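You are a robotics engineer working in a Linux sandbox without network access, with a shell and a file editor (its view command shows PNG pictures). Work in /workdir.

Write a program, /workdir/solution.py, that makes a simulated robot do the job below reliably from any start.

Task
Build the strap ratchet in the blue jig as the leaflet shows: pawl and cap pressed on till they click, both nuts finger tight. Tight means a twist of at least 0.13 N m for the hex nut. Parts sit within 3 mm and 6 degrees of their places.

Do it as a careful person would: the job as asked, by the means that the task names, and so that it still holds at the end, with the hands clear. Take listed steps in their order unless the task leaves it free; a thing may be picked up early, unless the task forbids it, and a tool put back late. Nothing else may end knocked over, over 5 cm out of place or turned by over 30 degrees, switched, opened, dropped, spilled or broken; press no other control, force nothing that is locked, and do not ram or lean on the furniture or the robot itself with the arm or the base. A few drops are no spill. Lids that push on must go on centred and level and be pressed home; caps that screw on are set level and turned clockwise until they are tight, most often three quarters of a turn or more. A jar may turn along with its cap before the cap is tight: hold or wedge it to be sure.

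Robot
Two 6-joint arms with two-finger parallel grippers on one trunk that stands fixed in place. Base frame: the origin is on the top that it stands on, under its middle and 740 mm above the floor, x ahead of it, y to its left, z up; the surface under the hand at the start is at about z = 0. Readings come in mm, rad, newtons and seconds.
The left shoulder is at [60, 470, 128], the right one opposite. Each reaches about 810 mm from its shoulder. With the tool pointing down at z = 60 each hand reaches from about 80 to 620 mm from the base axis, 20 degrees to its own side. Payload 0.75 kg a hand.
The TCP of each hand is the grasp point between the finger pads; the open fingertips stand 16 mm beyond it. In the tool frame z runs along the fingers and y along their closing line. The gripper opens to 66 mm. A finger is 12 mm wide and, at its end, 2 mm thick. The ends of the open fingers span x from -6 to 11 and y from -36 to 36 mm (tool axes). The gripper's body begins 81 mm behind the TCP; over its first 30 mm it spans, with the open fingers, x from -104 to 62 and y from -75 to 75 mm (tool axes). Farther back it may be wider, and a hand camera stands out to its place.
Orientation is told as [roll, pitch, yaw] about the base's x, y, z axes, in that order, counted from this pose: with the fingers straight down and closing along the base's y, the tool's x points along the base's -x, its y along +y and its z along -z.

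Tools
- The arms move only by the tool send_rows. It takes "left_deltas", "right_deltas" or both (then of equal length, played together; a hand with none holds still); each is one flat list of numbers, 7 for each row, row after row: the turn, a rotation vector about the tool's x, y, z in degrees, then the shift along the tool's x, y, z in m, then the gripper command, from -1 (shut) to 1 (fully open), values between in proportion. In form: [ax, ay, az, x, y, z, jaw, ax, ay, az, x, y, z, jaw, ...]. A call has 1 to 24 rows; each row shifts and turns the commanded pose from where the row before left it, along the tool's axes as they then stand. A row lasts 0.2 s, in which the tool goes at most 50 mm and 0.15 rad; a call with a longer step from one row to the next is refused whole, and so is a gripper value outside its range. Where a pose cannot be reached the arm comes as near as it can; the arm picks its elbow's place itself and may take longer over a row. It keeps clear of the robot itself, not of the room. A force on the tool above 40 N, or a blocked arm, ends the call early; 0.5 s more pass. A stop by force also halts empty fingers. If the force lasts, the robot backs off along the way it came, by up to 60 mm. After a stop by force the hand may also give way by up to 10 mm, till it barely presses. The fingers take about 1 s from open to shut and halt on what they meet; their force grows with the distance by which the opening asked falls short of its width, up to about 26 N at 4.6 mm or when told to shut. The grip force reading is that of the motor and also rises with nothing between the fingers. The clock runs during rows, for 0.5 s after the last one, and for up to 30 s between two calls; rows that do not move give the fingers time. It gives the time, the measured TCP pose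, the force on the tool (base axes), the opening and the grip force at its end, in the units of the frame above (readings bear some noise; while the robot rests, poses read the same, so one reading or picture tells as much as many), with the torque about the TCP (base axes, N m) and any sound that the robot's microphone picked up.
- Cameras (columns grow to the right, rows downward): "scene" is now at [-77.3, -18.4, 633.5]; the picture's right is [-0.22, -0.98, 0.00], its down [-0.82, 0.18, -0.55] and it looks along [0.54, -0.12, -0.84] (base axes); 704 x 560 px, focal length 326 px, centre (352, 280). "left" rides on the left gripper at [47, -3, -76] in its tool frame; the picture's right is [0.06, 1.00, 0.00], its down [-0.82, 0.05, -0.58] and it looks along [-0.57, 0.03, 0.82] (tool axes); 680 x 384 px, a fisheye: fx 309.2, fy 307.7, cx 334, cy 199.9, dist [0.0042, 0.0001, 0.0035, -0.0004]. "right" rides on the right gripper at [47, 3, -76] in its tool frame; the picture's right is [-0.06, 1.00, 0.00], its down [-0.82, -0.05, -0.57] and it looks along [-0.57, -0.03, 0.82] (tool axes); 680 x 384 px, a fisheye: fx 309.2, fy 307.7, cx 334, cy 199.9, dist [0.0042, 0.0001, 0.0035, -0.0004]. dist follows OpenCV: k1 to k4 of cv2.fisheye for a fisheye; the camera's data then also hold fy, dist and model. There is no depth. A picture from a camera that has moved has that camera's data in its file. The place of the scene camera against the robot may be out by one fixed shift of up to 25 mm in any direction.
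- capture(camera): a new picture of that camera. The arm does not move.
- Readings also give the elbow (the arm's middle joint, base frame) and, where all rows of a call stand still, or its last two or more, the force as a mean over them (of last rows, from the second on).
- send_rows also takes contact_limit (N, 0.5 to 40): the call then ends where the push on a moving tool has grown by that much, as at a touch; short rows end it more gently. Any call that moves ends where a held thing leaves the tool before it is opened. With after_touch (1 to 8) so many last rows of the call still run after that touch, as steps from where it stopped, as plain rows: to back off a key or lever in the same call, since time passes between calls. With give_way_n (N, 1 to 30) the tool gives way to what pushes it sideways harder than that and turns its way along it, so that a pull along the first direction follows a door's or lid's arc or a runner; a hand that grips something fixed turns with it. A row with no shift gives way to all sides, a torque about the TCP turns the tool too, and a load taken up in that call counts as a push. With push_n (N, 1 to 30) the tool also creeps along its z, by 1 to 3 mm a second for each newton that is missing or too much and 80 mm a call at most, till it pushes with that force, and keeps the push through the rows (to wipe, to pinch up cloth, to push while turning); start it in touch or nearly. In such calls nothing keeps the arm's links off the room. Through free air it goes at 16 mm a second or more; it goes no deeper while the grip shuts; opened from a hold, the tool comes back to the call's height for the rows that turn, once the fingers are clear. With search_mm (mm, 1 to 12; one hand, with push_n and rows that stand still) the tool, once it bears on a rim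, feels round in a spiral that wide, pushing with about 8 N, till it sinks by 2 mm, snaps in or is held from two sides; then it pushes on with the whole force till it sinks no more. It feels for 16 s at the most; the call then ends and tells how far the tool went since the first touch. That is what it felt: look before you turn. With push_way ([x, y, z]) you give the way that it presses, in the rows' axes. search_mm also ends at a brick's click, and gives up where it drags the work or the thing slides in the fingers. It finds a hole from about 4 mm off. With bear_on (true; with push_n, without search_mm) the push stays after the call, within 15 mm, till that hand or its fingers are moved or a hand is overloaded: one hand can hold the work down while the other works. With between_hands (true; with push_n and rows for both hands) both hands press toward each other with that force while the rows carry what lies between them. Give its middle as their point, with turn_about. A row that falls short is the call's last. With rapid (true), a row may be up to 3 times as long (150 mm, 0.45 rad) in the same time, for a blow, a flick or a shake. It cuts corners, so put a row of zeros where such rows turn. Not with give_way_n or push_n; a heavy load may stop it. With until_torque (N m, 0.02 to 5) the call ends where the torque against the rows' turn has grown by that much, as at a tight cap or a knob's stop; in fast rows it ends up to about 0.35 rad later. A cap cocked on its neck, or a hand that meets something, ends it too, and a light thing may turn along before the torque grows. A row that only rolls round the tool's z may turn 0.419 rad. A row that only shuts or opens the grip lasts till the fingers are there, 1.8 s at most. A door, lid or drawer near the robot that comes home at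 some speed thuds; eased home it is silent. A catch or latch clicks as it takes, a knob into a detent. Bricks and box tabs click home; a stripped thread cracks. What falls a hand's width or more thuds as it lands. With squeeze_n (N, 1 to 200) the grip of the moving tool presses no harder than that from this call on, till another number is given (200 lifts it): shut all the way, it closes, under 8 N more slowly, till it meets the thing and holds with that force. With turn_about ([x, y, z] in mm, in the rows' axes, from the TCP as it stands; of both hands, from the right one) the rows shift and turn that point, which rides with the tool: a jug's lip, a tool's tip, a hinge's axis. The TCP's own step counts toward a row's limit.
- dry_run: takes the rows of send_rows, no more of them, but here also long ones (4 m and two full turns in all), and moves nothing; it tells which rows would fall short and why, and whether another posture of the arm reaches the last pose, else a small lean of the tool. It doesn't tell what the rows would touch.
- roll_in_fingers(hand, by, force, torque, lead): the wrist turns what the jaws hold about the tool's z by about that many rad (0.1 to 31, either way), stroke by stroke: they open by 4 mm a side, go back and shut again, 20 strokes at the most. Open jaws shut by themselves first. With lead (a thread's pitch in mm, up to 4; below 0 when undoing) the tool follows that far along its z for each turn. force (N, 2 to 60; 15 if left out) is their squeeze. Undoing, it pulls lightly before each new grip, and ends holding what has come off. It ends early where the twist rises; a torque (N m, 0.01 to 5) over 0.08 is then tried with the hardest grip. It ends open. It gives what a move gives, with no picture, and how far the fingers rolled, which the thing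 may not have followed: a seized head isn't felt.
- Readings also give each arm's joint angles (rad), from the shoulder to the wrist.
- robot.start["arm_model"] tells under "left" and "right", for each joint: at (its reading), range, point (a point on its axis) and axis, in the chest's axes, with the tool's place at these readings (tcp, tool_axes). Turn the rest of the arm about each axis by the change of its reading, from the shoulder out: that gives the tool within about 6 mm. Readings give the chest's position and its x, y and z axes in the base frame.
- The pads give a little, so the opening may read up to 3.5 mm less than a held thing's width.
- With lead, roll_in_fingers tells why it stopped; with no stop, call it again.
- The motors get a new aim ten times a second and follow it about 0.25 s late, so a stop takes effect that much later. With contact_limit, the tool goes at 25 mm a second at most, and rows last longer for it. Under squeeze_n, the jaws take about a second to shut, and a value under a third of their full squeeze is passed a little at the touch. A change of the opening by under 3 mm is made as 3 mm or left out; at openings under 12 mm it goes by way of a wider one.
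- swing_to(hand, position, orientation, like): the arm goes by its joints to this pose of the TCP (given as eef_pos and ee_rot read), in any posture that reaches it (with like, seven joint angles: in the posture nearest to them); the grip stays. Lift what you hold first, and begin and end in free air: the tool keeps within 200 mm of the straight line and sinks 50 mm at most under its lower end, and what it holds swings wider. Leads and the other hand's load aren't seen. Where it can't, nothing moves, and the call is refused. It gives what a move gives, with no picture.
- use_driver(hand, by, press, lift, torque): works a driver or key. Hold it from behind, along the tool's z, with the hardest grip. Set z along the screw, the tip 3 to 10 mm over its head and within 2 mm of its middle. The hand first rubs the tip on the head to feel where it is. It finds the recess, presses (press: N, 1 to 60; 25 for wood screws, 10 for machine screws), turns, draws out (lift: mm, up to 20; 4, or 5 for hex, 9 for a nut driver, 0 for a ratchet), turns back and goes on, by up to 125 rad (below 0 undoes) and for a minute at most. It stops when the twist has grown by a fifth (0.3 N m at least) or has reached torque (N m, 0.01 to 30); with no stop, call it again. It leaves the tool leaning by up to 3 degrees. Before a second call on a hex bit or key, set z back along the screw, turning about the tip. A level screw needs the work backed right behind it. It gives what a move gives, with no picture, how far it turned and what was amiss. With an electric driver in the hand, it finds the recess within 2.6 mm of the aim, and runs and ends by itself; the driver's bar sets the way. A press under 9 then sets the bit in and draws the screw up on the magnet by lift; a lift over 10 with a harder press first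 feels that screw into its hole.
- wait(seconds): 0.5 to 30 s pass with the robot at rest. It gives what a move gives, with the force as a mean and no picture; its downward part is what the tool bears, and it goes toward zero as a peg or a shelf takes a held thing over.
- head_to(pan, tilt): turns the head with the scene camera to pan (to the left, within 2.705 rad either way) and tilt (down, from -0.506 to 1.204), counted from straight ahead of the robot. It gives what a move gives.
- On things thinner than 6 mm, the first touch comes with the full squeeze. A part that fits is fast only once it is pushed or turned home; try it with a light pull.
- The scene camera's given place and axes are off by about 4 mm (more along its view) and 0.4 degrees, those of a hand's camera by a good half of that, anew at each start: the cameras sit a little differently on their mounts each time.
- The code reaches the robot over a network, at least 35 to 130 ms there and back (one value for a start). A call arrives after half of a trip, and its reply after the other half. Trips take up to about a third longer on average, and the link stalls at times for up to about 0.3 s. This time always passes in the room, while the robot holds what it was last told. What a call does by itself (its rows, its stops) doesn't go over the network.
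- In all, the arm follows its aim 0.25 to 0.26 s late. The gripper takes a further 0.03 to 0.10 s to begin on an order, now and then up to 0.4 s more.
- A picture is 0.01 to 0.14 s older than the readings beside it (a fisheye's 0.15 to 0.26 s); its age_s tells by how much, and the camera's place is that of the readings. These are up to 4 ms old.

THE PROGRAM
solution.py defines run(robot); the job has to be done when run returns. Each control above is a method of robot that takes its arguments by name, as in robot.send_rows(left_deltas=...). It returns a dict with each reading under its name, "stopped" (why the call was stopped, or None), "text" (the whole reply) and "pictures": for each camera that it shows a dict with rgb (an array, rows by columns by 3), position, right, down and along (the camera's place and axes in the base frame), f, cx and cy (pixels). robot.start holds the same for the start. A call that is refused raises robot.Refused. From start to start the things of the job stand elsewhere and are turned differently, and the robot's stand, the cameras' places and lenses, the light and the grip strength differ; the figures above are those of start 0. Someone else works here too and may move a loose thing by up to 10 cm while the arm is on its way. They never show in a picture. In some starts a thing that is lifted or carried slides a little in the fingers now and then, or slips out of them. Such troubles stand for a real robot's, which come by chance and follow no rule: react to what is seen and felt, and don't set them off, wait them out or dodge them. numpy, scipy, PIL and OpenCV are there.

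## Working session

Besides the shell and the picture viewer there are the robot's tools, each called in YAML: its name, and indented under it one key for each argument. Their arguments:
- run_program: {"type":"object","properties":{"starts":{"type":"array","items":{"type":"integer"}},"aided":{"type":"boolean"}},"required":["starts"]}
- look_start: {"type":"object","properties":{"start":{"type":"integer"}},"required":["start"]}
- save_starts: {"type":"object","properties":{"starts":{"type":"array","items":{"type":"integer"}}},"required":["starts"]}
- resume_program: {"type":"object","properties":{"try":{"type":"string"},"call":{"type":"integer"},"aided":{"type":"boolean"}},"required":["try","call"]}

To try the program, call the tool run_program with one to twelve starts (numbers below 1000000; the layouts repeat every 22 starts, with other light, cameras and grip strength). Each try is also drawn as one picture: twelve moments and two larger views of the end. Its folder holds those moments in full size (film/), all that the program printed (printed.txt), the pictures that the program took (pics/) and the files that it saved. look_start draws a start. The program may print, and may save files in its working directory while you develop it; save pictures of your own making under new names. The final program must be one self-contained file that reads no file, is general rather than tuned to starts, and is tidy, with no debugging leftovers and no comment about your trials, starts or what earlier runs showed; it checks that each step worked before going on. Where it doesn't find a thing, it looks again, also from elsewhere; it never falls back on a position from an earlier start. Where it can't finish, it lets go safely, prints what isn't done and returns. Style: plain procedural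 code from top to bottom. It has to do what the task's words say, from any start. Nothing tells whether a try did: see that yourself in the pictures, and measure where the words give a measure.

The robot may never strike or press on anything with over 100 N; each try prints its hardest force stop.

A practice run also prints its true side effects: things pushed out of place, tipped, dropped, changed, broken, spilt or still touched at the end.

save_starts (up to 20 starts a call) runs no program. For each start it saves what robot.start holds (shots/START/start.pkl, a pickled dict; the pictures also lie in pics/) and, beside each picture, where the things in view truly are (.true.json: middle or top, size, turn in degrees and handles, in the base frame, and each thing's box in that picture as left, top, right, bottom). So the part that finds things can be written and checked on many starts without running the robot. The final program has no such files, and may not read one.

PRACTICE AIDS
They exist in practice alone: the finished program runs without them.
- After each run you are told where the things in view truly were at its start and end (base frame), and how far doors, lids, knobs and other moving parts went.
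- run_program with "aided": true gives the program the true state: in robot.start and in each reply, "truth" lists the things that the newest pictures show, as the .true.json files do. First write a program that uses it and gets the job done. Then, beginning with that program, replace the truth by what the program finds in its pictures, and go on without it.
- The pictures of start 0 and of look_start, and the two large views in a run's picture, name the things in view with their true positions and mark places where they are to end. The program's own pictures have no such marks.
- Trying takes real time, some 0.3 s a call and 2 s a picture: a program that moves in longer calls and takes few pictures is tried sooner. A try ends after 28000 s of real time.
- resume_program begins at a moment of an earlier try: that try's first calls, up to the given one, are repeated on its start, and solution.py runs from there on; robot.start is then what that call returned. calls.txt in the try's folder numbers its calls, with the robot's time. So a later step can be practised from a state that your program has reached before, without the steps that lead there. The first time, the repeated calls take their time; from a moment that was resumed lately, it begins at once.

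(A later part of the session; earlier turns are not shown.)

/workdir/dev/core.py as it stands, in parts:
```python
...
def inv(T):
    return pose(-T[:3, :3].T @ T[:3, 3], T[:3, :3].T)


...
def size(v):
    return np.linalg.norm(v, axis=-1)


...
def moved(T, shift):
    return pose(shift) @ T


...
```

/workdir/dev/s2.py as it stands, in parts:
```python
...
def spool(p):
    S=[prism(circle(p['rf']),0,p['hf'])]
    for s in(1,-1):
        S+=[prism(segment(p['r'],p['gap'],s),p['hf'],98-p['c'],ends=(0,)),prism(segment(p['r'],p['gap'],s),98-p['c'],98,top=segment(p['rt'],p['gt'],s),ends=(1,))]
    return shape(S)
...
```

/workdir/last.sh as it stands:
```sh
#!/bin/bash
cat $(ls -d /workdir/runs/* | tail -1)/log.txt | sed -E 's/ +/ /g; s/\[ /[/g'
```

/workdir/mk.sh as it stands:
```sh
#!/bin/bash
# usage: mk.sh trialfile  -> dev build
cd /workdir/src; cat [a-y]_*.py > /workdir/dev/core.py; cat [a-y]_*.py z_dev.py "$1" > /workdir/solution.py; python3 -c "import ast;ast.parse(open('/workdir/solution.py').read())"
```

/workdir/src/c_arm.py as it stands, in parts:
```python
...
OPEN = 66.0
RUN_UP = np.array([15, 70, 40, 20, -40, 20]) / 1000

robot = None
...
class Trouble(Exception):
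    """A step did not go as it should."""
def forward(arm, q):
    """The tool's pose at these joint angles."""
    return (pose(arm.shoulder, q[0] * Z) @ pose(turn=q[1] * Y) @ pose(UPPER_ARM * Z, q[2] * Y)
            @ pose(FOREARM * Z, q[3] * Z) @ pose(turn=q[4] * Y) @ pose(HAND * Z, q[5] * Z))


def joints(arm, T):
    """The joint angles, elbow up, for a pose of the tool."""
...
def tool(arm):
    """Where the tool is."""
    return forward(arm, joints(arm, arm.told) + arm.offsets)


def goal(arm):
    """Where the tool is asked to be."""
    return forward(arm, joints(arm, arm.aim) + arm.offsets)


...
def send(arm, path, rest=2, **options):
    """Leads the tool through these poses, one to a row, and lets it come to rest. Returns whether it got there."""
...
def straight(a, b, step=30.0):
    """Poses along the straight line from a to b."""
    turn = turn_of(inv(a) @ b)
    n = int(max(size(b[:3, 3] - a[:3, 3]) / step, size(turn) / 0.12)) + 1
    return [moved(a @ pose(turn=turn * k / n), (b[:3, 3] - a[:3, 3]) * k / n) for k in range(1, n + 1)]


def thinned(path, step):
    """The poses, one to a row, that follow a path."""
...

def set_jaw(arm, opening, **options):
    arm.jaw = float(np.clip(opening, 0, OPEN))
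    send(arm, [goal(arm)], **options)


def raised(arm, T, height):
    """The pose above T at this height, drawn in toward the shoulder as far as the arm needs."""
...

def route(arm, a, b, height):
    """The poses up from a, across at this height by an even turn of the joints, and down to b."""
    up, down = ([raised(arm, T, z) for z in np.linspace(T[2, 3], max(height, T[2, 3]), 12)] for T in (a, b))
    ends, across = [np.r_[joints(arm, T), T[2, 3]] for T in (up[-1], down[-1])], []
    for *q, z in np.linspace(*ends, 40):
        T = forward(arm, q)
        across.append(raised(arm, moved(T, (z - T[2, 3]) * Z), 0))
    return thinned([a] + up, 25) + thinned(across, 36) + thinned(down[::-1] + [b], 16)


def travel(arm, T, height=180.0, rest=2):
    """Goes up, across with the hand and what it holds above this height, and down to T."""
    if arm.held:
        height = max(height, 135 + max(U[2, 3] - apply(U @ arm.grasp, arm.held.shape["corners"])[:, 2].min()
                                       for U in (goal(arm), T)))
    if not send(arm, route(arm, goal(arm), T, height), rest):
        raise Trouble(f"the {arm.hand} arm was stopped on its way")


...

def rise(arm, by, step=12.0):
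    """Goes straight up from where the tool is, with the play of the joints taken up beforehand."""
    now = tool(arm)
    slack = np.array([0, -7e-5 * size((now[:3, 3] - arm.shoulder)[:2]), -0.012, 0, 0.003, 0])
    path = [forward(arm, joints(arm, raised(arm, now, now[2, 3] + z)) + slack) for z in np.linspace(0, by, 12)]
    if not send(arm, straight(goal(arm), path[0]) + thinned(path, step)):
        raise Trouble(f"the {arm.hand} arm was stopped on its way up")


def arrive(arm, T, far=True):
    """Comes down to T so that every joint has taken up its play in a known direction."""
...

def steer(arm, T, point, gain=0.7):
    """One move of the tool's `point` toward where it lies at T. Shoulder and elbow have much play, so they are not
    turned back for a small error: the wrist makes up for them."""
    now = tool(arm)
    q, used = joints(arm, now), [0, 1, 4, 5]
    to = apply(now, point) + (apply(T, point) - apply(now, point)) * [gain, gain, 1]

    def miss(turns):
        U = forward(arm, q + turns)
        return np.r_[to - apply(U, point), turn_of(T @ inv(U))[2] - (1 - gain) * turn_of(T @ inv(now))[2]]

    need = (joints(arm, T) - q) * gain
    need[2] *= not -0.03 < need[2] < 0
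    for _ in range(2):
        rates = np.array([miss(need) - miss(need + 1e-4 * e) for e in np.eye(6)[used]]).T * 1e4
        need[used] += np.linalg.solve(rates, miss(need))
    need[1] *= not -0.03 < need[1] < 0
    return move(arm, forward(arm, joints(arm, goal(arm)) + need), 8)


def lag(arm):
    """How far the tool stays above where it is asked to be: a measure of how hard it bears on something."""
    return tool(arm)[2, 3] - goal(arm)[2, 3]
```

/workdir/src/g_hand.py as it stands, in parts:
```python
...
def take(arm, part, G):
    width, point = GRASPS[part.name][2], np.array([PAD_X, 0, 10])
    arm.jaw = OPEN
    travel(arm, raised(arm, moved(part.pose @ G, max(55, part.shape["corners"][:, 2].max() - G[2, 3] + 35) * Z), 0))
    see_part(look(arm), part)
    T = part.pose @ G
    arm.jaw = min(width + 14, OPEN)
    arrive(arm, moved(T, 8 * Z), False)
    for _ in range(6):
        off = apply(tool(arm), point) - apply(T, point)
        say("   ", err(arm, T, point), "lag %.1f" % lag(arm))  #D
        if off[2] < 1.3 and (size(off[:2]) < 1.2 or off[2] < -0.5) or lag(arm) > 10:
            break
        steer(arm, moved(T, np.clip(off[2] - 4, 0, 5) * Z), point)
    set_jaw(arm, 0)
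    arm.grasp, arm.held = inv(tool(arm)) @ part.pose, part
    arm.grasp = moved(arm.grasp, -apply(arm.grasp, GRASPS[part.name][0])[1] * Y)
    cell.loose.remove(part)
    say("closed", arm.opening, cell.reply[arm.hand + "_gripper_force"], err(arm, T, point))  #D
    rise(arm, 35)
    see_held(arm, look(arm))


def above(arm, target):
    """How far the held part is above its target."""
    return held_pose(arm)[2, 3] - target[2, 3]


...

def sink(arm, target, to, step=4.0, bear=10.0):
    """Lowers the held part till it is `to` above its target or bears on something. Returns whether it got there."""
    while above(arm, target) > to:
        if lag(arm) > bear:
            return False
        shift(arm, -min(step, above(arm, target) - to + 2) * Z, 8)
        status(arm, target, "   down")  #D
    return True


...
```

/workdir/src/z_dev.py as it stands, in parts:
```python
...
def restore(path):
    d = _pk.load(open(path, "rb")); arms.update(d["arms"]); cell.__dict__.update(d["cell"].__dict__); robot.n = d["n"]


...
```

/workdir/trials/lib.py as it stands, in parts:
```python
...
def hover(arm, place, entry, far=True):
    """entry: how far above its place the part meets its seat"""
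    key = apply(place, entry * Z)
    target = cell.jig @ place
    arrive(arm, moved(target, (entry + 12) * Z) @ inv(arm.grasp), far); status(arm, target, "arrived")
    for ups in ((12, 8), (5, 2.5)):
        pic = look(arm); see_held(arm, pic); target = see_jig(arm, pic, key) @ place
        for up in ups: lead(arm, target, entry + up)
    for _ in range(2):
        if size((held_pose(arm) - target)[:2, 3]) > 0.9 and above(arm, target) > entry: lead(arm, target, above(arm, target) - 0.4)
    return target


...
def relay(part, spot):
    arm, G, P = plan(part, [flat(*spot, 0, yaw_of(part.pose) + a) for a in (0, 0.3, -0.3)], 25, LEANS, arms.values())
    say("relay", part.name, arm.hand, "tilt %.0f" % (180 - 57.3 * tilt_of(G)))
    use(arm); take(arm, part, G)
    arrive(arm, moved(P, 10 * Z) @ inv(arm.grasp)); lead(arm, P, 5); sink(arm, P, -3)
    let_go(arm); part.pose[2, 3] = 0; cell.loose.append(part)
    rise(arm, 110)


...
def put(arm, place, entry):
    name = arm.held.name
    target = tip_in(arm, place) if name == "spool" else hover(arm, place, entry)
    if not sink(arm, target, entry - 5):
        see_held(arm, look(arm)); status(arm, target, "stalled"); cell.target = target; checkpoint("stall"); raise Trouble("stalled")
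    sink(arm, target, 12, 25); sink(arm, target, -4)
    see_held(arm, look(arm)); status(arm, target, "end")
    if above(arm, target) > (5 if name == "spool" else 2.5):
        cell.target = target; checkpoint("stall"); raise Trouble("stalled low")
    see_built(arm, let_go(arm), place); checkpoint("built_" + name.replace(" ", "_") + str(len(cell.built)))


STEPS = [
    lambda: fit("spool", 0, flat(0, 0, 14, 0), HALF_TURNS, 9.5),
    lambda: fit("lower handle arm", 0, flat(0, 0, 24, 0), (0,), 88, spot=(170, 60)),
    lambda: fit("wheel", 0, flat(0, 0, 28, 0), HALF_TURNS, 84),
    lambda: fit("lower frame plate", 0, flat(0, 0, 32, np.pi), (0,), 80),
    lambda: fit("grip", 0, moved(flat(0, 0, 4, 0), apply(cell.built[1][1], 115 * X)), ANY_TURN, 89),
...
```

```bash
cd /workdir; python3 - <<'E'
s=open('src/c_arm.py').read()
i=s.index('def rise('); j=s.index('def steer(')
s=s[:i]+s[j:]
s=s.replace('''def set_jaw(''','''def follow(arm, path, rest=2):
    """Leads the tool along the path from where it is. Each joint is asked to run ahead by as much as it trails."""
    qs, aims = np.array([joints(arm, T) for T in [tool(arm)] + path]), [goal(arm)]
    turns = np.diff(qs, axis=0)
    for q, turn in zip(qs, np.vstack([turns[:1], turns])):
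        back = TRAIL_BACK * [1, size((forward(arm, q)[:3, 3] - arm.shoulder)[:2]) / 500, 1, 1, 1, 1]
        aims += straight(aims[-1], forward(arm, q + np.where(turn > 0, TRAIL_ON, back)), 46)
    if not send(arm, aims[1:], rest):
        raise Trouble(f"the {arm.hand} arm was stopped on its way")


def glide(arm, *poses, step=14.0):
    """Goes through these poses in straight lines."""
    follow(arm, [T for a, b in zip((tool(arm),) + poses, poses) for T in straight(a, b, step)])


def set_jaw(''')
s=s.replace('''def route(''','''def rise(arm, by):
    now = tool(arm)
    follow(arm, thinned([raised(arm, now, now[2, 3] + z) for z in np.linspace(0, by, 12)], 12))


def route(''')
s=s.replace('''def travel(arm, T, height=180.0, rest=2):''','''def travel(arm, T, height=170.0):''')
s=s.replace('''for U in (goal(arm), T)))
    if not send(arm, route(arm, goal(arm), T, height), rest):
        raise Trouble(f"the {arm.hand} arm was stopped on its way")
''','''for U in (tool(arm), T)))
    follow(arm, route(arm, tool(arm), T, height))
''')
s=s.replace("RUN_UP = np.array([15, 70, 40, 20, -40, 20]) / 1000\n","TRAIL_ON, TRAIL_BACK = np.array([[2, 5, 4, 2, 2, 2], [-2, -35, -12, -2, -4, -2]]) / 1000\n")
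open('src/c_arm.py','w').write(s)
s=open('src/g_hand.py').read()
s=s.replace('''    arrive(arm, moved(T, 8 * Z), False)
''','''    glide(arm, raised(arm, T, tool(arm)[2, 3] - 12), moved(T, 8 * Z))
''')
s=s.replace('''def sink(arm, target, to, step=4.0, bear=10.0):''','''def sink(arm, target, to, step=3.0, bear=8.5):''')
s=s.replace('''        if lag(arm) > bear:
            return False
''','''        if lag(arm) > bear - 2.5 * (above(arm, target) < 1.5):
            return False
''')
open('src/g_hand.py','w').write(s)
s=open('trials/lib.py').read()
s=s.replace("arrive(arm, moved(target, (entry + 12) * Z) @ inv(arm.grasp), far)","(travel if far else glide)(arm, moved(target, (entry + 15) * Z) @ inv(arm.grasp))")
s=s.replace("arrive(arm, moved(P, 10 * Z)","travel(arm, moved(P, 12 * Z)")
s=s.replace("sink(arm, target, 12, 25); sink(arm, target, -4)","sink(arm, target, 12, 25, 11); sink(arm, target, -2)")
open('trials/lib.py','w').write(s)
E
cat > trials/t5.py <<'E'


def trial():
    restore("/workdir/runs/025_start17/ck_built_spool1.pkl")
    for step in STEPS[1:]: step()
E
cat trials/lib.py trials/t5.py > /tmp/t.py; ./mk.sh /tmp/t.py
```

```text
(no output)
```

resume_program:
  try: "025_start17"
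  call: 63

```text
start 17: the program ran to its end; ended at 497 s after 236 calls; force stops 0; side effects: rt wheel2 is still touched; picture: runs/026_start17/film.png
truly, at the start (base frame, mm): slotted spool middle [438.0, -43.0, 49.0], turned -127.0 degrees; lower handle arm middle [404.0, 322.0, 67.0], turned -81.0 degrees; toothed wheel middle [350.0, -240.0, 23.0], turned -90.0 degrees; lower frame plate middle [331.0, 306.0, 59.0], turned -81.0 degrees; spacer sleeve middle [260.0, 35.0, 27.0], turned 105.0 degrees; handle grip middle [177.0, -396.0, 35.0], turned -3.0 degrees; upper frame plate middle [257.0, 295.0, 28.0], turned -81.0 degrees; toothed wheel middle [350.0, -340.0, 23.0], turned -90.0 degrees; upper handle arm middle [182.0, 289.0, 23.0], turned -81.0 degrees; locking pawl middle [563.0, -358.0, 7.0], turned 120.0 degrees; spool cap middle [176.0, -323.0, 7.0], turned -126.0 degrees; hex nut middle [265.0, -264.0, 15.0], turned -56.0 degrees; hex nut middle [451.0, 8.0, 6.0], turned 116.0 degrees; plate rest middle [296.0, 304.0, 11.0], turned -81.0 degrees; ratchet parts board middle [350.0, -300.0, 14.0], turned -90.0 degrees; leaflet middle [630.0, -64.0, 133.0], turned -90.0 degrees
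truly, at the end (base frame, mm): slotted spool middle [351.0, 1.0, 65.0], turned -88.0 degrees; lower handle arm middle [351.0, -54.0, 73.0], turned -90.0 degrees; toothed wheel middle [351.0, 1.0, 32.0], turned -90.0 degrees; lower frame plate middle [351.0, 47.0, 72.0], turned -90.0 degrees; spacer sleeve middle [352.0, 99.0, 65.0], turned 67.0 degrees; handle grip middle [351.0, -114.0, 65.0], turned 54.0 degrees; upper frame plate middle [351.0, 47.0, 99.0], turned -91.0 degrees; toothed wheel middle [351.0, 1.0, 102.0], turned -88.0 degrees; upper handle arm middle [182.0, 289.0, 23.0], turned -81.0 degrees; locking pawl middle [563.0, -358.0, 7.0], turned 120.0 degrees; spool cap middle [176.0, -323.0, 7.0], turned -126.0 degrees; hex nut middle [265.0, -264.0, 15.0], turned -56.0 degrees; hex nut middle [451.0, 8.0, 6.0], turned 116.0 degrees; leaflet middle [630.0, -64.0, 133.0], turned -90.0 degrees; ratchet parts board middle [350.0, -300.0, 14.0], turned -90.0 degrees; plate rest middle [296.0, 304.0, 11.0], turned -81.0 degrees
led low")
                                               ^^^^^^^^^^^^^^^^^^^^^^^^^^^^
<run_path>.Trouble: stalled low

[299 496s] end wall 474 cpu 12
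```

```bash
/workdir/last.sh | grep -v "jig found" | cut -c1-130 | grep -v "^ File\|^ [~^]"
```

```text
[63 121s] relay lower handle arm left tilt -0
[67 131s] seen lower handle arm found 0.96 [-3.81 2.17 -0.08 0.15 -0.04 -0.9 ]
[68 134s] [1.29 -2.44 11.79 -0.36 -0.07 -0.39] lag 6.9
[69 135s] [-0.09 -1.64 5.42 -0.18 0.14 -0.37] lag 7.3
[70 137s] [-0.8 -0.5 1.53 -0.16 0.02 -0.17] lag 7.3
[71 138s] [-1.35 0.71 -2.14 0.02 0.17 0.04] lag 5.2
[72 140s] closed 11.1 26.2 [-1.05 1.21 -2.23 0.14 0.2 0.39]
[74 141s] held found 0.91 [0.31 0.12 -0.11 0.19 -0.14 0.01] sd [0.04 0.06 0.07 0.11 0.06 0.05] w 11.1
[77 150s] lead 5 [-0.72 0.7 2.84 0.29 0.2 -0.33] pull [-2.1 0.6 -1.2]
[78 151s] down [-0.41 0.93 1.01 0.26 0.09 -0.34] pull [-2.2 0.9 -2.6]
[79 152s] down [-0.58 0.75 -1.46 0.37 0.05 -0.24] pull [-2.2 0.7 -3.2]
[80 154s] down [-0.6 0.68 -1.8 0.26 0.09 -0.24] pull [-2.2 0.7 -5.8]
[81 155s] down [0.24 1.22 -2.61 0.32 -0.11 -0.25] pull [-2.6 1.5 -8.4]
[83 160s] ===== lower handle arm right tilt -0 turn 165 [0.89 0.66 1.31 0. 1.18 -0.41]
[88 174s] seen lower handle arm found 0.89 [1.36 -0.78 -0.68 0.18 0.24 -0.16]
[89 177s] [2.75 1.63 11.99 0.43 -0.58 0.23] lag 7.2
[90 178s] [0.65 1.04 3.48 -0.02 -0.18 -0.16] lag 5.6
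[91 179s] [0.64 0.39 1.48 -0.23 -0.09 -0.16] lag 7.1
[92 180s] [0.33 -0.11 -0.02 -0.22 -0.09 -0.16] lag 7.0
[93 182s] closed 11.1 25.9 [0.35 -0.42 -1.22 -0.23 -0.09 0.24]
[95 184s] held found 0.88 [0.5 -0.06 1.9 0.71 13.73 3.07] sd [0.08 0.88 0.32 0.07 0.13 0.44] w 11.2
[95 184s] checkpoint held_lower_handle_arm1
[96 189s] arrived [0.46 0.66 105.54 -0. -0.04 0.13] pull [-0.5 0. -6.1]
[97 189s] held found 0.89 [-0.14 0.09 0.12 0.28 6.54 1.37] sd [0.09 1.12 0.42 0.08 0.18 0.57] w 11.2
[98 191s] lead 100 [0.39 1.16 79. -1.74 -3.21 -0.63] pull [-1.5 -1.6 12. ]
[99 193s] lead 96 [1.46 0.26 96.09 -0.11 -0.76 0.07] pull [-2.1 -0.7 11.5]
[100 193s] held found 0.88 [0.25 0.01 -0.3 -0.28 -0.42 -0.74] sd [0.09 1.01 0.43 0.08 0.18 0.52] w 11.2
[101 194s] lead 93 [0.59 -0.05 95.92 0.08 0.06 0.26] pull [-2.4 -0.4 9.1]
[102 195s] lead 90 [0.76 0.74 93.79 0.12 0.28 -0.08] pull [-2.6 0.5 6.6]
[103 197s] lead 93 [0.87 0.44 93.59 0.12 0.29 -0.08] pull [-2.8 1.2 6.6]
[104 198s] lead 93 [-1.09 -1.2 93.99 0.25 0.38 0.06] pull [-1.6 -0.1 6. ]
[105 199s] down [-1.34 -0.87 93.89 0.38 0.47 0.02] pull [-1.8 -0.3 3.3]
[106 200s] down [-0.93 -0.89 91.38 0.43 0.46 -0.1 ] pull [-1.5 0.1 2.8]
[107 202s] down [-0.86 -0.56 90.06 0.55 0.5 -0.14] pull [-1.7 0.2 1.2]
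[108 203s] down [-1.03 -0.72 88.53 0.74 0.63 0.04] pull [-1.8 0.1 0. ]
[109 204s] down [-1.9 -0.04 88.65 1.02 0.93 -0.03] pull [-2.2 -0.6 -2.5]
[110 205s] down [-1.23 -0.74 85.04 1. 0.82 -0.14] pull [-1.3 -0. -2.1]
[111 206s] down [-1.18 -1.31 82.55 1.02 0.93 0.09] pull [-1.1 0.1 -2.4]
[112 208s] down [-1.04 -0.87 59.72 1.26 1.05 -0.05] pull [-1.2 0.3 -4.3]
[113 210s] down [-1.63 -1.33 35.62 1.15 1.07 0.2 ] pull [-1.3 -0.3 -5.2]
[114 212s] down [-0.54 -0.86 11.2 1.34 0.92 0.28] pull [-1.8 0.7 -6.1]
[115 213s] down [-0.5 -0.51 7.94 1.31 1.04 0.19] pull [-2. 0.9 -5.6]
[116 214s] down [-0.76 -0.69 5.41 1.17 1.18 0.14] pull [-1.8 0.7 -5.8]
[117 216s] down [-0.2 0.13 2.36 1.25 1.05 0.05] pull [-2.4 1.2 -6. ]
[118 217s] down [-0.32 0.65 2.54 1.19 1.29 -0.03] pull [-2.8 1.2 -8.7]
[119 217s] held found 0.87 [0.08 -0.05 -0.05 -1.21 0.35 -1.03] sd [0.09 0.91 0.7 0.11 0.3 0.47] w 11.2
[119 217s] end [-0.11 -2.4 2.13 0.36 1.08 1.35] pull [-2.8 1.2 -8.7]
[123 224s] built lower handle arm found 0.82 0.89 [-0.47 -0.03 1.04 -0.04 0.09 0.27] sd [0.33 0.11 0.4 0.08 0.09 0.08]
[123 224s] checkpoint built_lower_handle_arm2
[123 224s] ===== wheel right tilt 20 turn 167 [0.97 0.77 1.2 0.16 0.85 -0.45]
[125 228s] seen wheel found 0.87 [-0.16 2.25 0.87 0.09 0.01 -0.6 ]
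[126 230s] [0.91 1.07 11.37 0.47 -0.02 0.12] lag 6.1
[127 231s] [-0.06 0.65 4.75 0.52 0.19 -0.2 ] lag 5.8
[128 232s] [0.22 0.19 1.01 -0.16 -0.25 -0.06] lag 6.0
[129 234s] closed 46.2 25.5 [0.12 -0.02 0.6 -0.27 -0.22 0.05]
[131 236s] held found 0.83 [0.73 0.11 0.26 0.17 -0. -0.1 ] sd [0.16 0.05 0.16 0.25 0.24 0.18] w 46.2
[131 236s] checkpoint held_wheel2
[132 240s] arrived [0.76 3.07 103.42 0.07 0.36 -0.37] pull [-2.4 0.4 -8.3]
[133 240s] held found 0.85 [-0.05 0. 0.21 -0.15 -0.04 0. ] sd [0.15 0.05 0.16 0.23 0.23 0.16] w 46.2
[134 242s] lead 96 [0.64 0.82 96.2 -0.03 -0.11 0.21] pull [-2.1 0.7 -8.5]
[135 243s] lead 92 [0.3 -0.14 92.09 -0.17 -0.25 0.26] pull [-1.8 0.7 -8.6]
[136 243s] held found 0.86 [-0.03 -0.01 0.04 0.1 -0.05 0.08] sd [0.16 0.06 0.16 0.23 0.23 0.17] w 46.2
[137 244s] lead 89 [-0.36 -0.69 87.94 -0.15 -0.2 -0.05] pull [-1.2 0.2 -7.5]
[138 246s] lead 86 [-0.9 -0.49 83.75 -0.06 -0.04 -0.29] pull [-1. -0.6 -5.1]
[139 247s] down [-0.4 -0.29 81.55 -0.06 -0.04 -0.17] pull [-1.2 -0.1 -5.9]
[140 248s] down [0.01 -0.28 79.15 -0.01 -0.06 -0.13] pull [-1.1 0.3 -6.5]
[141 249s] down [-0.22 -0.06 78.06 0.07 0.04 -0.2 ] pull [-1.3 0.1 -7.6]
[142 251s] down [-0.91 0.04 52.95 0.07 0.04 -0.15] pull [-1.5 -0.6 -7.5]
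[143 253s] down [0.04 0.07 27.74 0.04 -0.06 -0.22] pull [-1.5 0.3 -7.3]
[144 254s] down [0.9 0.01 10.33 -0. -0.23 -0.08] pull [-1.4 1.1 -7.6]
[145 256s] down [0.8 0. 7.33 -0. -0.24 0.04] pull [-1.4 1. -7.6]
[146 257s] down [0.9 0.19 4.32 -0. -0.24 0.05] pull [-1.6 1.1 -7.6]
[147 258s] down [1. 0.08 1.22 -0. -0.24 0.05] pull [-1.5 1.2 -7.5]
[148 258s] held found 0.83 [0.09 -0.01 -0.2 -0.11 0.21 -0.11] sd [0.17 0.07 0.17 0.29 0.35 0.24] w 46.2
[148 258s] end [1.17 0.04 1.38 -0.12 -0.43 0.19] pull [-1.5 1.2 -7.5]
[152 265s] built wheel found 0.92 0.83 [-0.12 0.21 1.2 0. 0. 0.21] sd [0.4 0.15 0.89 0.23 0.23 0.64]
[152 265s] checkpoint built_wheel3
[152 265s] ===== lower frame plate left tilt 10 turn 180 [-0.96 0.77 1.03 -0.11 1.21 0.65]
[155 276s] seen lower frame plate found 0.94 [3.45 -0.4 -0.48 -0.03 -0.28 -0.93]
[156 278s] [0.11 -2.36 11.13 -0.58 -0.33 -0.39] lag 5.8
[157 280s] [0.45 -0.61 5.22 -0.04 -0.2 -0.15] lag 6.0
[158 281s] [-0.67 -0.08 -0.27 0.12 0.57 0.09] lag 4.5
[159 283s] closed 33.7 26.0 [-0.13 0.3 -0.66 0.15 0.35 0.01]
[161 284s] held found 0.97 [-0.44 0.08 0.21 -0.14 0.39 -0.19] sd [0.14 0.1 0.23 0.1 0.2 0.13] w 33.7
[161 284s] checkpoint held_lower_frame_plate3
[162 289s] arrived [-0.03 -0.85 103.08 -0.64 0.77 0.03] pull [-2.7 0.3 10.8]
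[163 289s] held found 0.99 [-0.07 -0.01 0.19 0. 0.09 -0.02] sd [0.14 0.11 0.23 0.1 0.19 0.14] w 33.7
[164 290s] lead 92 [-1.06 -0.15 101.94 -0.64 0.68 -0.01] pull [-2. 0.3 1.2]
[165 292s] lead 88 [-0.14 1.26 90.22 -0.03 0.15 -0.02] pull [-0.6 -0.2 -0.9]
[166 292s] held found 0.99 [-0.02 -0.01 0.05 0.02 0.04 0.07] sd [0.14 0.1 0.22 0.1 0.19 0.14] w 33.7
[167 293s] lead 85 [-0.25 0.65 85.93 0.09 -0.18 -0.09] pull [-0.3 0.1 -1.8]
[168 295s] lead 82 [-0.34 0.25 81.93 0.08 -0.18 -0.01] pull [-0.3 0.3 -1.7]
[169 296s] down [0.09 0.48 77.56 0.19 -0.41 -0.06] pull [-0.2 0.1 -0.4]
[170 297s] down [-0.42 -0.07 77.21 0.03 -0.29 -0.03] pull [-0.5 0.5 -3. ]
[171 298s] down [-0.21 0.09 72.11 0.03 -0.29 -0.08] pull [-0.4 0.3 -0.9]
[172 300s] down [0.23 -0.3 49.73 -0.13 -0.29 -0.23] pull [-0.7 -0.1 -3.5]
[173 302s] down [0.02 -0.34 25.02 -0.22 -0.04 -0.19] pull [-0.7 -0.1 -3.7]
[174 303s] down [-0.08 -0.44 9.29 -0.1 -0.13 -0.03] pull [-0.8 0.1 -3. ]
[175 304s] down [-0.18 -0.46 7.19 -0.09 -0.13 -0.16] pull [-0.9 0.2 -3.9]
[176 306s] down [-0.38 -0.72 4.39 -0.09 -0.13 -0.17] pull [-1.2 0.4 -4.1]
[177 307s] down [-0.68 -0.71 1.02 -0.08 -0.02 -0.32] pull [-1.2 0.6 -3.7]
[178 308s] down [-1.25 -0.73 -0.01 -0.19 0.16 -0.2 ] pull [-1.1 1. -5.6]
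[179 309s] down [-1.25 -0.73 -0.11 -0.19 0.16 -0.2 ] pull [-1.1 1. -8.5]
[180 309s] held found 0.97 [-0.03 0. -0.03 0.05 1.09 0.01] sd [0.14 0.1 0.22 0.1 0.19 0.13] w 33.7
[180 309s] end [-0.51 -0.69 -0.53 -0.15 -0.93 -0.22] pull [-1.1 1. -8.5]
[184 316s] built lower frame plate found 0.92 0.98 [-1.13 -0.56 -0.06 -0.08 -0.43 -0.34] sd [0.22 0.14 0.46 0.14 0.13 0.24]
[184 316s] checkpoint built_lower_frame_plate4
[184 316s] ===== grip right tilt -0 turn 30 [0.89 0.65 1.3 0. 1.2 -0.67]
[187 326s] seen grip found 0.95 [3.45 1.43 0.7 0.18 -0.33 3.57]
[188 329s] [2.17 0.67 10.7 1.05 -0.6 0.03] lag 4.5
[189 330s] [0.69 0.88 5.01 0.07 0.35 0.1 ] lag 4.4
[190 331s] [0.09 -0.12 0.72 -0.31 0.25 0.06] lag 4.0
[191 333s] closed 26.9 26.2 [0.09 -0.12 0.52 -0.31 0.25 0.06]
[193 334s] held found 0.79 [1.05 0.18 0.04 0.18 -0.51 -0.7 ] sd [0.1 0.08 0.08 0.08 0.1 1.86] w 26.9
[193 334s] checkpoint held_grip4
[194 339s] arrived [-3.34 -1.98 104.31 0.22 0.05 -0.19] pull [0.9 3.2 -3.8]
[195 339s] held found 0.74 [-0.01 -0.02 0.03 0.02 0.01 -0.25] sd [0.09 0.08 0.08 0.08 0.09 1.86] w 26.9
[196 341s] lead 101 [-1.3 -0.68 99.65 0.1 -0. 0.03] pull [0.6 3.4 -2.5]
[197 342s] lead 97 [-0.06 -0.48 98.34 0.06 -0.16 -0.03] pull [0.2 3.4 -3.9]
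[198 342s] held found 0.73 [-0. -0. -0.01 0.01 -0.02 -0.32] sd [0.09 0.08 0.08 0.08 0.09 1.86] w 26.9
[199 345s] lead 94 [1.55 0.38 94.16 0.08 0.03 0.3 ] pull [-0.1 1.9 -4. ]
[200 346s] lead 92 [2.48 0.21 93.16 0.07 -0.19 -0.21] pull [-1. 0.3 -6.6]
[201 347s] lead 93 [0.39 -0.33 88.69 -0.15 0.22 -0.15] pull [-1.1 0.7 -4.4]
[202 348s] down [0.73 -0.25 87.29 -0.12 0.17 -0.14] pull [-1.2 0.4 -6. ]
[203 350s] down [0.62 -0.27 85.09 -0.22 0.11 -0.08] pull [-1.1 0.5 -6.8]
[204 351s] down [0.74 -0.08 82.79 -0.22 0.11 -0.07] pull [-1. 0.3 -7.5]
[205 353s] down [0.87 -0.57 57.99 -0.29 0.13 -0.13] pull [-1.5 0.4 -7.7]
[206 354s] down [0.21 -0.43 33.99 -0.28 0.13 -0.08] pull [-1. 0.9 -8.7]
[207 356s] down [0.45 -0.56 8.87 -0.24 0.08 -0.03] pull [-1.2 0.8 -7.6]
[208 357s] down [0.59 -0.59 6.77 -0.24 0.08 -0.03] pull [-1.3 0.7 -8.5]
[209 358s] down [0.5 -0.51 3.27 -0.26 0.13 -0.02] pull [-1.2 0.7 -8. ]
[210 360s] down [0.67 -0.4 0.07 -0.26 0.13 -0.01] pull [-1.2 0.5 -7.8]
[211 360s] held found 0.78 [0.17 0.02 -0.45 -0.34 -0.64 -1.29] sd [0.1 0.08 0.12 0.07 0.1 1.77] w 26.9
[211 360s] end [0.69 -0.21 0.51 0.36 -0.26 1.27] pull [-1.2 0.5 -7.8]
[215 367s] built grip found 0.82 0.90 [1.05 0.45 0.03 -0.05 -0.05 0.09] sd [0.23 0.2 0.55 0.17 0.18 2.27]
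[215 367s] checkpoint built_grip5
[215 367s] ===== sleeve left tilt -0 turn -165 [-0.9 0.67 1.23 0. 1.23 0.68]
[219 381s] seen sleeve found 0.97 [3.29 -1.81 -0.14 -0.06 0.12 1.7 ]
[220 383s] [2.14 -0.82 10.72 -0.06 -0.21 -0.23] lag 6.2
[221 384s] [1.48 -0.03 5.42 -0.07 -0.2 -0.1 ] lag 6.6
[222 386s] [1.23 -0.24 1.32 -0.08 -0.19 -0.01] lag 6.5
[223 387s] [0.91 0.55 -0.48 -0.09 -0.19 0.09] lag 6.0
[224 388s] closed 17.0 25.4 [-0.21 1.55 -2.63 0.38 0.03 0.1 ]
[226 390s] held found 0.97 [1.03 0.15 0.28 -0.38 0.03 0.68] sd [0.13 0.11 0.16 0.13 0.14 2.04] w 17.0
[226 390s] checkpoint held_sleeve5
[227 394s] arrived [-0.17 -1.97 89.39 -0.41 0.01 0.16] pull [-2.1 0.3 -6. ]
[228 394s] held found 0.92 [-0.01 -0.01 -0.03 0.06 -0.03 -0.97] sd [0.12 0.1 0.15 0.11 0.13 2.07] w 17.0
[229 396s] lead 84 [-0.44 -1.58 84.02 0.11 -0.13 0.5 ] pull [-2.8 0.7 -6. ]
[230 397s] lead 80 [0.11 0.14 78.12 0.38 -0.19 0.05] pull [-2.4 0.4 -5.1]
[231 397s] held found 0.96 [0.05 0.01 -0.02 -0.02 0.05 0.74] sd [0.14 0.1 0.15 0.11 0.14 2.05] w 17.0
[232 399s] lead 77 [0.27 -0.09 75.71 0.39 -0.24 -0.61] pull [-2.7 0.3 -5.3]
[233 400s] lead 74 [0.36 -0.2 73.11 0.24 -0.2 -0.12] pull [-2.9 0.2 -5.4]
[234 401s] down [0.24 -0.28 70.21 0.12 -0.17 -0.21] pull [-2.9 0.3 -5.5]
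[235 402s] down [0.92 0.51 65.32 0.27 -0.25 -0.24] pull [-2.4 -0.5 -3.6]
[236 404s] down [0.2 -0.21 43.3 0.14 -0.14 -0.18] pull [-2.9 0.3 -6.6]
[237 406s] down [0.42 -0.32 18.69 -0.05 -0.03 0.21] pull [-3. 0. -7.]
[238 407s] down [0.84 0.17 9.61 -0. -0.12 0.15] pull [-2.6 -0.4 -6.6]
[239 409s] down [0.67 -0.14 6.92 0.08 -0.21 0.14] pull [-2.9 -0.1 -6.9]
[240 410s] down [0.66 -0.11 3.72 0.09 -0.21 0.12] pull [-2.9 -0.1 -6.7]
[241 411s] down [0.34 -0.49 1.51 0.09 -0.21 0.11] pull [-3.2 0.3 -7.5]
[242 412s] down [0.38 -0.5 1.4 0.01 -0.11 0.1 ] pull [-3.1 0.2 -10.4]
[243 412s] held found 0.81 [0.09 -0. -0.03 -0.01 -0.04 -0.56] sd [0.19 0.12 0.25 0.13 0.2 2.13] w 17.0
[243 412s] end [0.46 -0.48 1.44 -0.02 -0.08 0.66] pull [-3.1 0.2 -10.4]
[247 419s] built sleeve found 0.89 0.78 [0.18 -0.6 0.7 -0.03 -0.04 0.1 ] sd [0.31 0.16 1.31 0.17 0.19 2.24]
[247 419s] checkpoint built_sleeve6
[247 419s] ===== upper frame plate left tilt 10 turn 180 [-0.93 0.69 1.09 -0.11 1.23 0.69]
[249 424s] seen upper frame plate found 0.97 [3.09 0.22 -0.32 -0.05 -0.14 -0.95]
[250 426s] [3.14 -2.24 10.37 -0.53 -0.48 -0.42] lag 4.6
[251 427s] [1.38 -0.41 4.92 -0.16 -0.03 -0.01] lag 4.4
[252 429s] [0.58 0.55 0.65 -0.03 0.12 0.11] lag 4.1
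[253 430s] closed 36.4 26.2 [0.37 0.55 0.45 -0.03 0.12 0.11]
[255 432s] held found 0.92 [0.09 0.11 -0.05 -0.17 0.05 -0.19] sd [0.07 0.05 0.08 0.28 0.08 0.05] w 36.4
[255 432s] checkpoint held_upper_frame_plate6
[256 436s] arrived [-0.14 -2.48 39.27 -0.2 0.04 0.11] pull [-3.5 -0.6 -6. ]
[257 436s] held found 0.94 [-0.02 0. 0.09 0.05 -0.11 -0.01] sd [0.06 0.05 0.08 0.28 0.09 0.05] w 36.4
[258 438s] lead 34 [0.63 -0.21 34.36 0.14 0.03 -0.26] pull [-3.4 -1.2 -6.2]
[259 439s] lead 30 [0.04 0.41 29.7 0.09 -0.08 -0.28] pull [-3.1 -1. -5.9]
[260 439s] held found 0.91 [0.01 -0. -0.04 0.03 -0.02 -0. ] sd [0.06 0.06 0.08 0.28 0.09 0.05] w 36.4
[261 441s] lead 27 [-0.65 -0.33 26.5 -0.12 0.02 0.12] pull [-3.2 -0.5 -5.7]
[262 442s] lead 24 [-0.82 0.36 24. 0.16 -0.1 0.23] pull [-2.6 0.2 -5.3]
[263 443s] lead 24 [0.45 1.11 21.12 0.28 -0.34 -0.15] pull [-1.9 -0.4 -4. ]
[264 445s] down [0.11 0.55 20.33 0.06 -0.22 -0.12] pull [-2.3 -0.1 -6.1]
[265 446s] down [0.75 0.21 16.45 0.06 -0.33 -0.15] pull [-2.7 -0.7 -5.3]
[266 447s] down [0.94 0.59 10.67 0.01 -0.32 -0.18] pull [-2.4 -0.9 -6. ]
[267 448s] down [0.66 0.53 7.72 0.07 -0.38 -0.32] pull [-2.5 -0.6 -6.1]
[268 450s] down [0.66 0.3 3.72 0.08 -0.38 -0.35] pull [-2.8 -0.6 -5.1]
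[269 451s] down [0.46 0.25 0.52 0.08 -0.38 -0.37] pull [-2.8 -0.4 -4.9]
[270 452s] down [0.25 -0.06 0.36 0.03 -0.32 -0.37] pull [-3.1 -0.2 -7.7]
[271 452s] held found 0.94 [0.08 0. -0.07 -0.12 -0.21 0.02] sd [0.11 0.06 0.12 0.3 0.11 0.06] w 36.4
[271 452s] end [0.32 -0.08 0.59 -0.09 -0.11 -0.36] pull [-3.1 -0.2 -7.7]
[275 458s] built upper frame plate found 0.92 0.98 [-0.38 0.36 -0.22 -0.04 -0.14 -0.57] sd [0.16 0.07 0.22 0.21 0.16 0.08]
[275 458s] checkpoint built_upper_frame_plate7
[275 458s] ===== wheel right tilt 20 turn 167 [0.97 0.7 1.09 0.15 1.03 -0.44]
[279 470s] seen wheel found 0.87 [0.28 2.5 0.72 0.06 -0. -0.68]
[280 473s] [1.95 2.14 10.63 1.02 -0.08 0.02] lag 5.1
[281 474s] [0.53 0.57 5.74 0.69 0.01 0.09] lag 5.7
[282 475s] [-0.5 -0.24 0.57 -0.16 0.33 0.19] lag 4.5
[283 477s] closed 46.2 25.7 [0.15 0.17 0.29 -0.22 0.06 -0.08]
[285 479s] held found 0.91 [0.43 0.04 0.38 0.23 -0.03 -0.05] sd [0.16 0.05 0.16 0.25 0.25 0.18] w 46.2
[285 479s] checkpoint held_wheel7
[286 483s] arrived [0.84 1.74 37.05 0.06 0.49 0.23] pull [-1.1 0.5 -8. ]
[287 483s] held found 0.89 [-0.01 0.01 0.11 -0.16 -0.05 0.04] sd [0.15 0.05 0.16 0.23 0.22 0.16] w 46.2
[288 485s] lead 30 [1.42 1.27 29.47 0.06 0.02 0.04] pull [-1.8 1.6 -7.4]
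[289 486s] lead 26 [-0.28 0.52 25.86 -0.13 -0.05 -0.36] pull [-2. 0.8 -7.3]
[290 486s] held found 0.87 [-0.04 -0.02 0.04 0. -0.06 0.02] sd [0.16 0.05 0.16 0.23 0.22 0.17] w 46.2
[291 488s] lead 23 [0.21 0.03 23.18 -0.11 -0.17 0.06] pull [-1.9 1.2 -7.5]
[292 489s] lead 20 [-0.3 -0.07 20.48 -0.1 -0.12 0.07] pull [-1.8 0.8 -7.4]
[293 490s] down [-0.6 0.13 18.18 -0.1 -0.12 0.07] pull [-2. 0.5 -8.1]
[294 491s] down [-0.08 -0.07 14.79 -0. -0.2 0.1 ] pull [-1.8 1. -7.8]
[295 493s] down [-0.17 0.23 11.89 -0. -0.2 0.11] pull [-2.1 0.9 -7.8]
[296 494s] down [-0.45 0.42 8.98 -0.02 -0.26 0.22] pull [-2.3 0.6 -7.9]
[297 495s] down [-0.74 0.41 5.68 -0.03 -0.31 0.23] pull [-2.3 0.3 -7.6]
[298 496s] down [-0.74 0.6 3.58 -0.03 -0.31 0.12] pull [-2.5 0.3 -8.5]
[299 496s] held found 0.80 [-0.03 -0.03 0.09 -0.21 -0.06 -0.03] sd [0.17 0.07 0.18 0.25 0.25 0.19] w 46.2
[299 496s] end [-0.8 0.62 3.5 -0.21 -0.21 0.22] pull [-2.5 0.3 -8.5]
[299 496s] checkpoint stall
Traceback (most recent call last):
<run_path>.Trouble: stalled low

[299 496s] end wall 474 cpu 12
```

View /workdir/runs/026_start17/film.png

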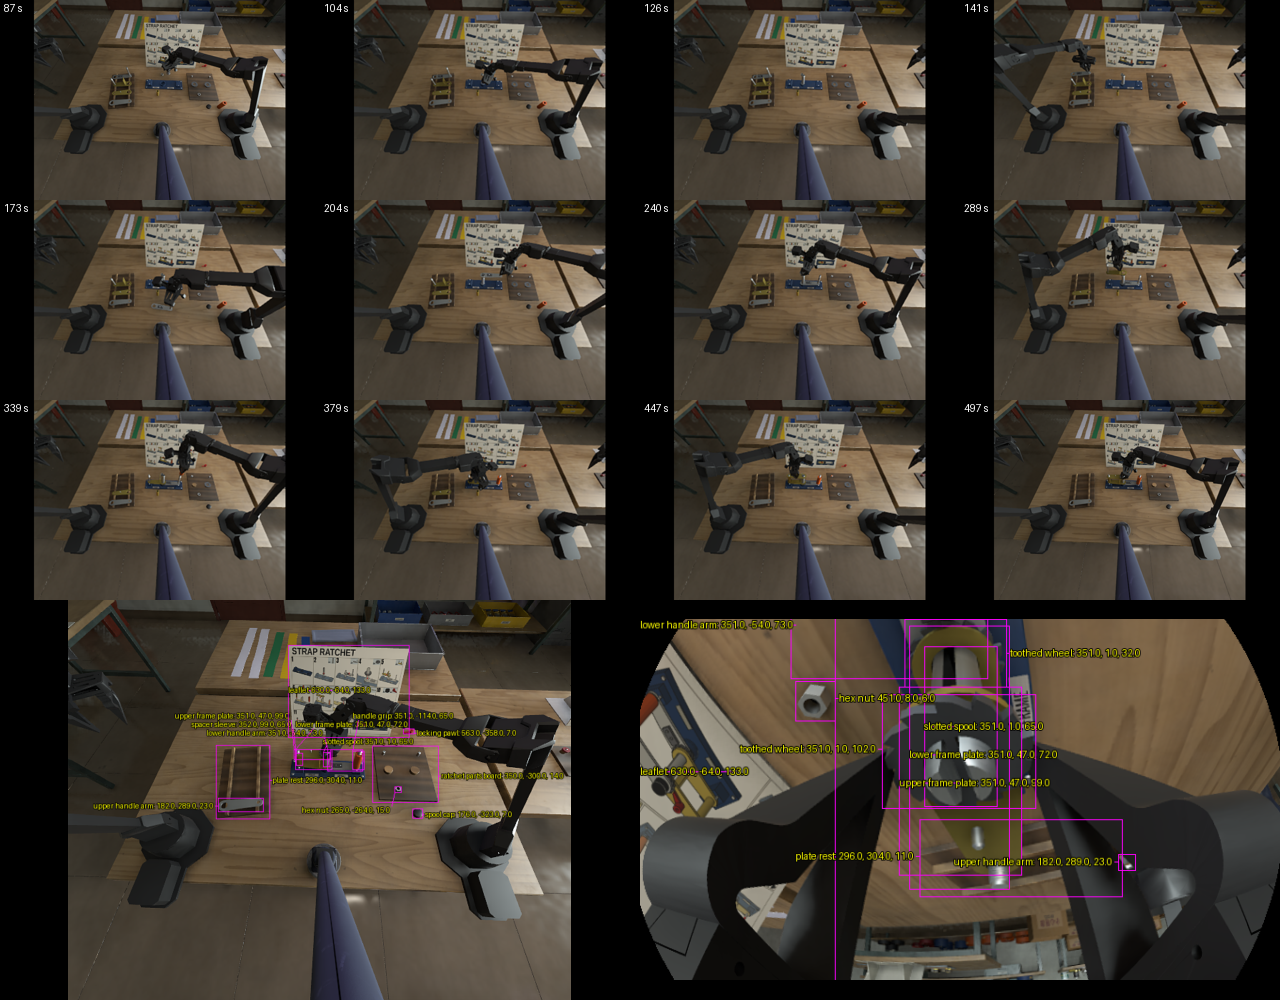

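```bash
cd /workdir
ls runs/026_start17 runs/026_start17/film
```

```text
runs/026_start17:
calls.txt
ck_built_grip5.pkl
ck_built_lower_frame_plate4.pkl
ck_built_lower_handle_arm2.pkl
ck_built_sleeve6.pkl
ck_built_upper_frame_plate7.pkl
ck_built_wheel3.pkl
ck_held_grip4.pkl
ck_held_lower_frame_plate3.pkl
ck_held_lower_handle_arm1.pkl
ck_held_sleeve5.pkl
ck_held_upper_frame_plate6.pkl
ck_held_wheel2.pkl
ck_held_wheel7.pkl
ck_stall.pkl
film
film.png
log.pkl
log.txt
pics
printed.txt
solution.py

runs/026_start17/film:
00_87s.png
01_104s.png
02_126s.png
03_141s.png
04_173s.png
05_204s.png
06_240s.png
07_289s.png
08_339s.png
09_379s.png
10_447s.png
11_497s.png
```

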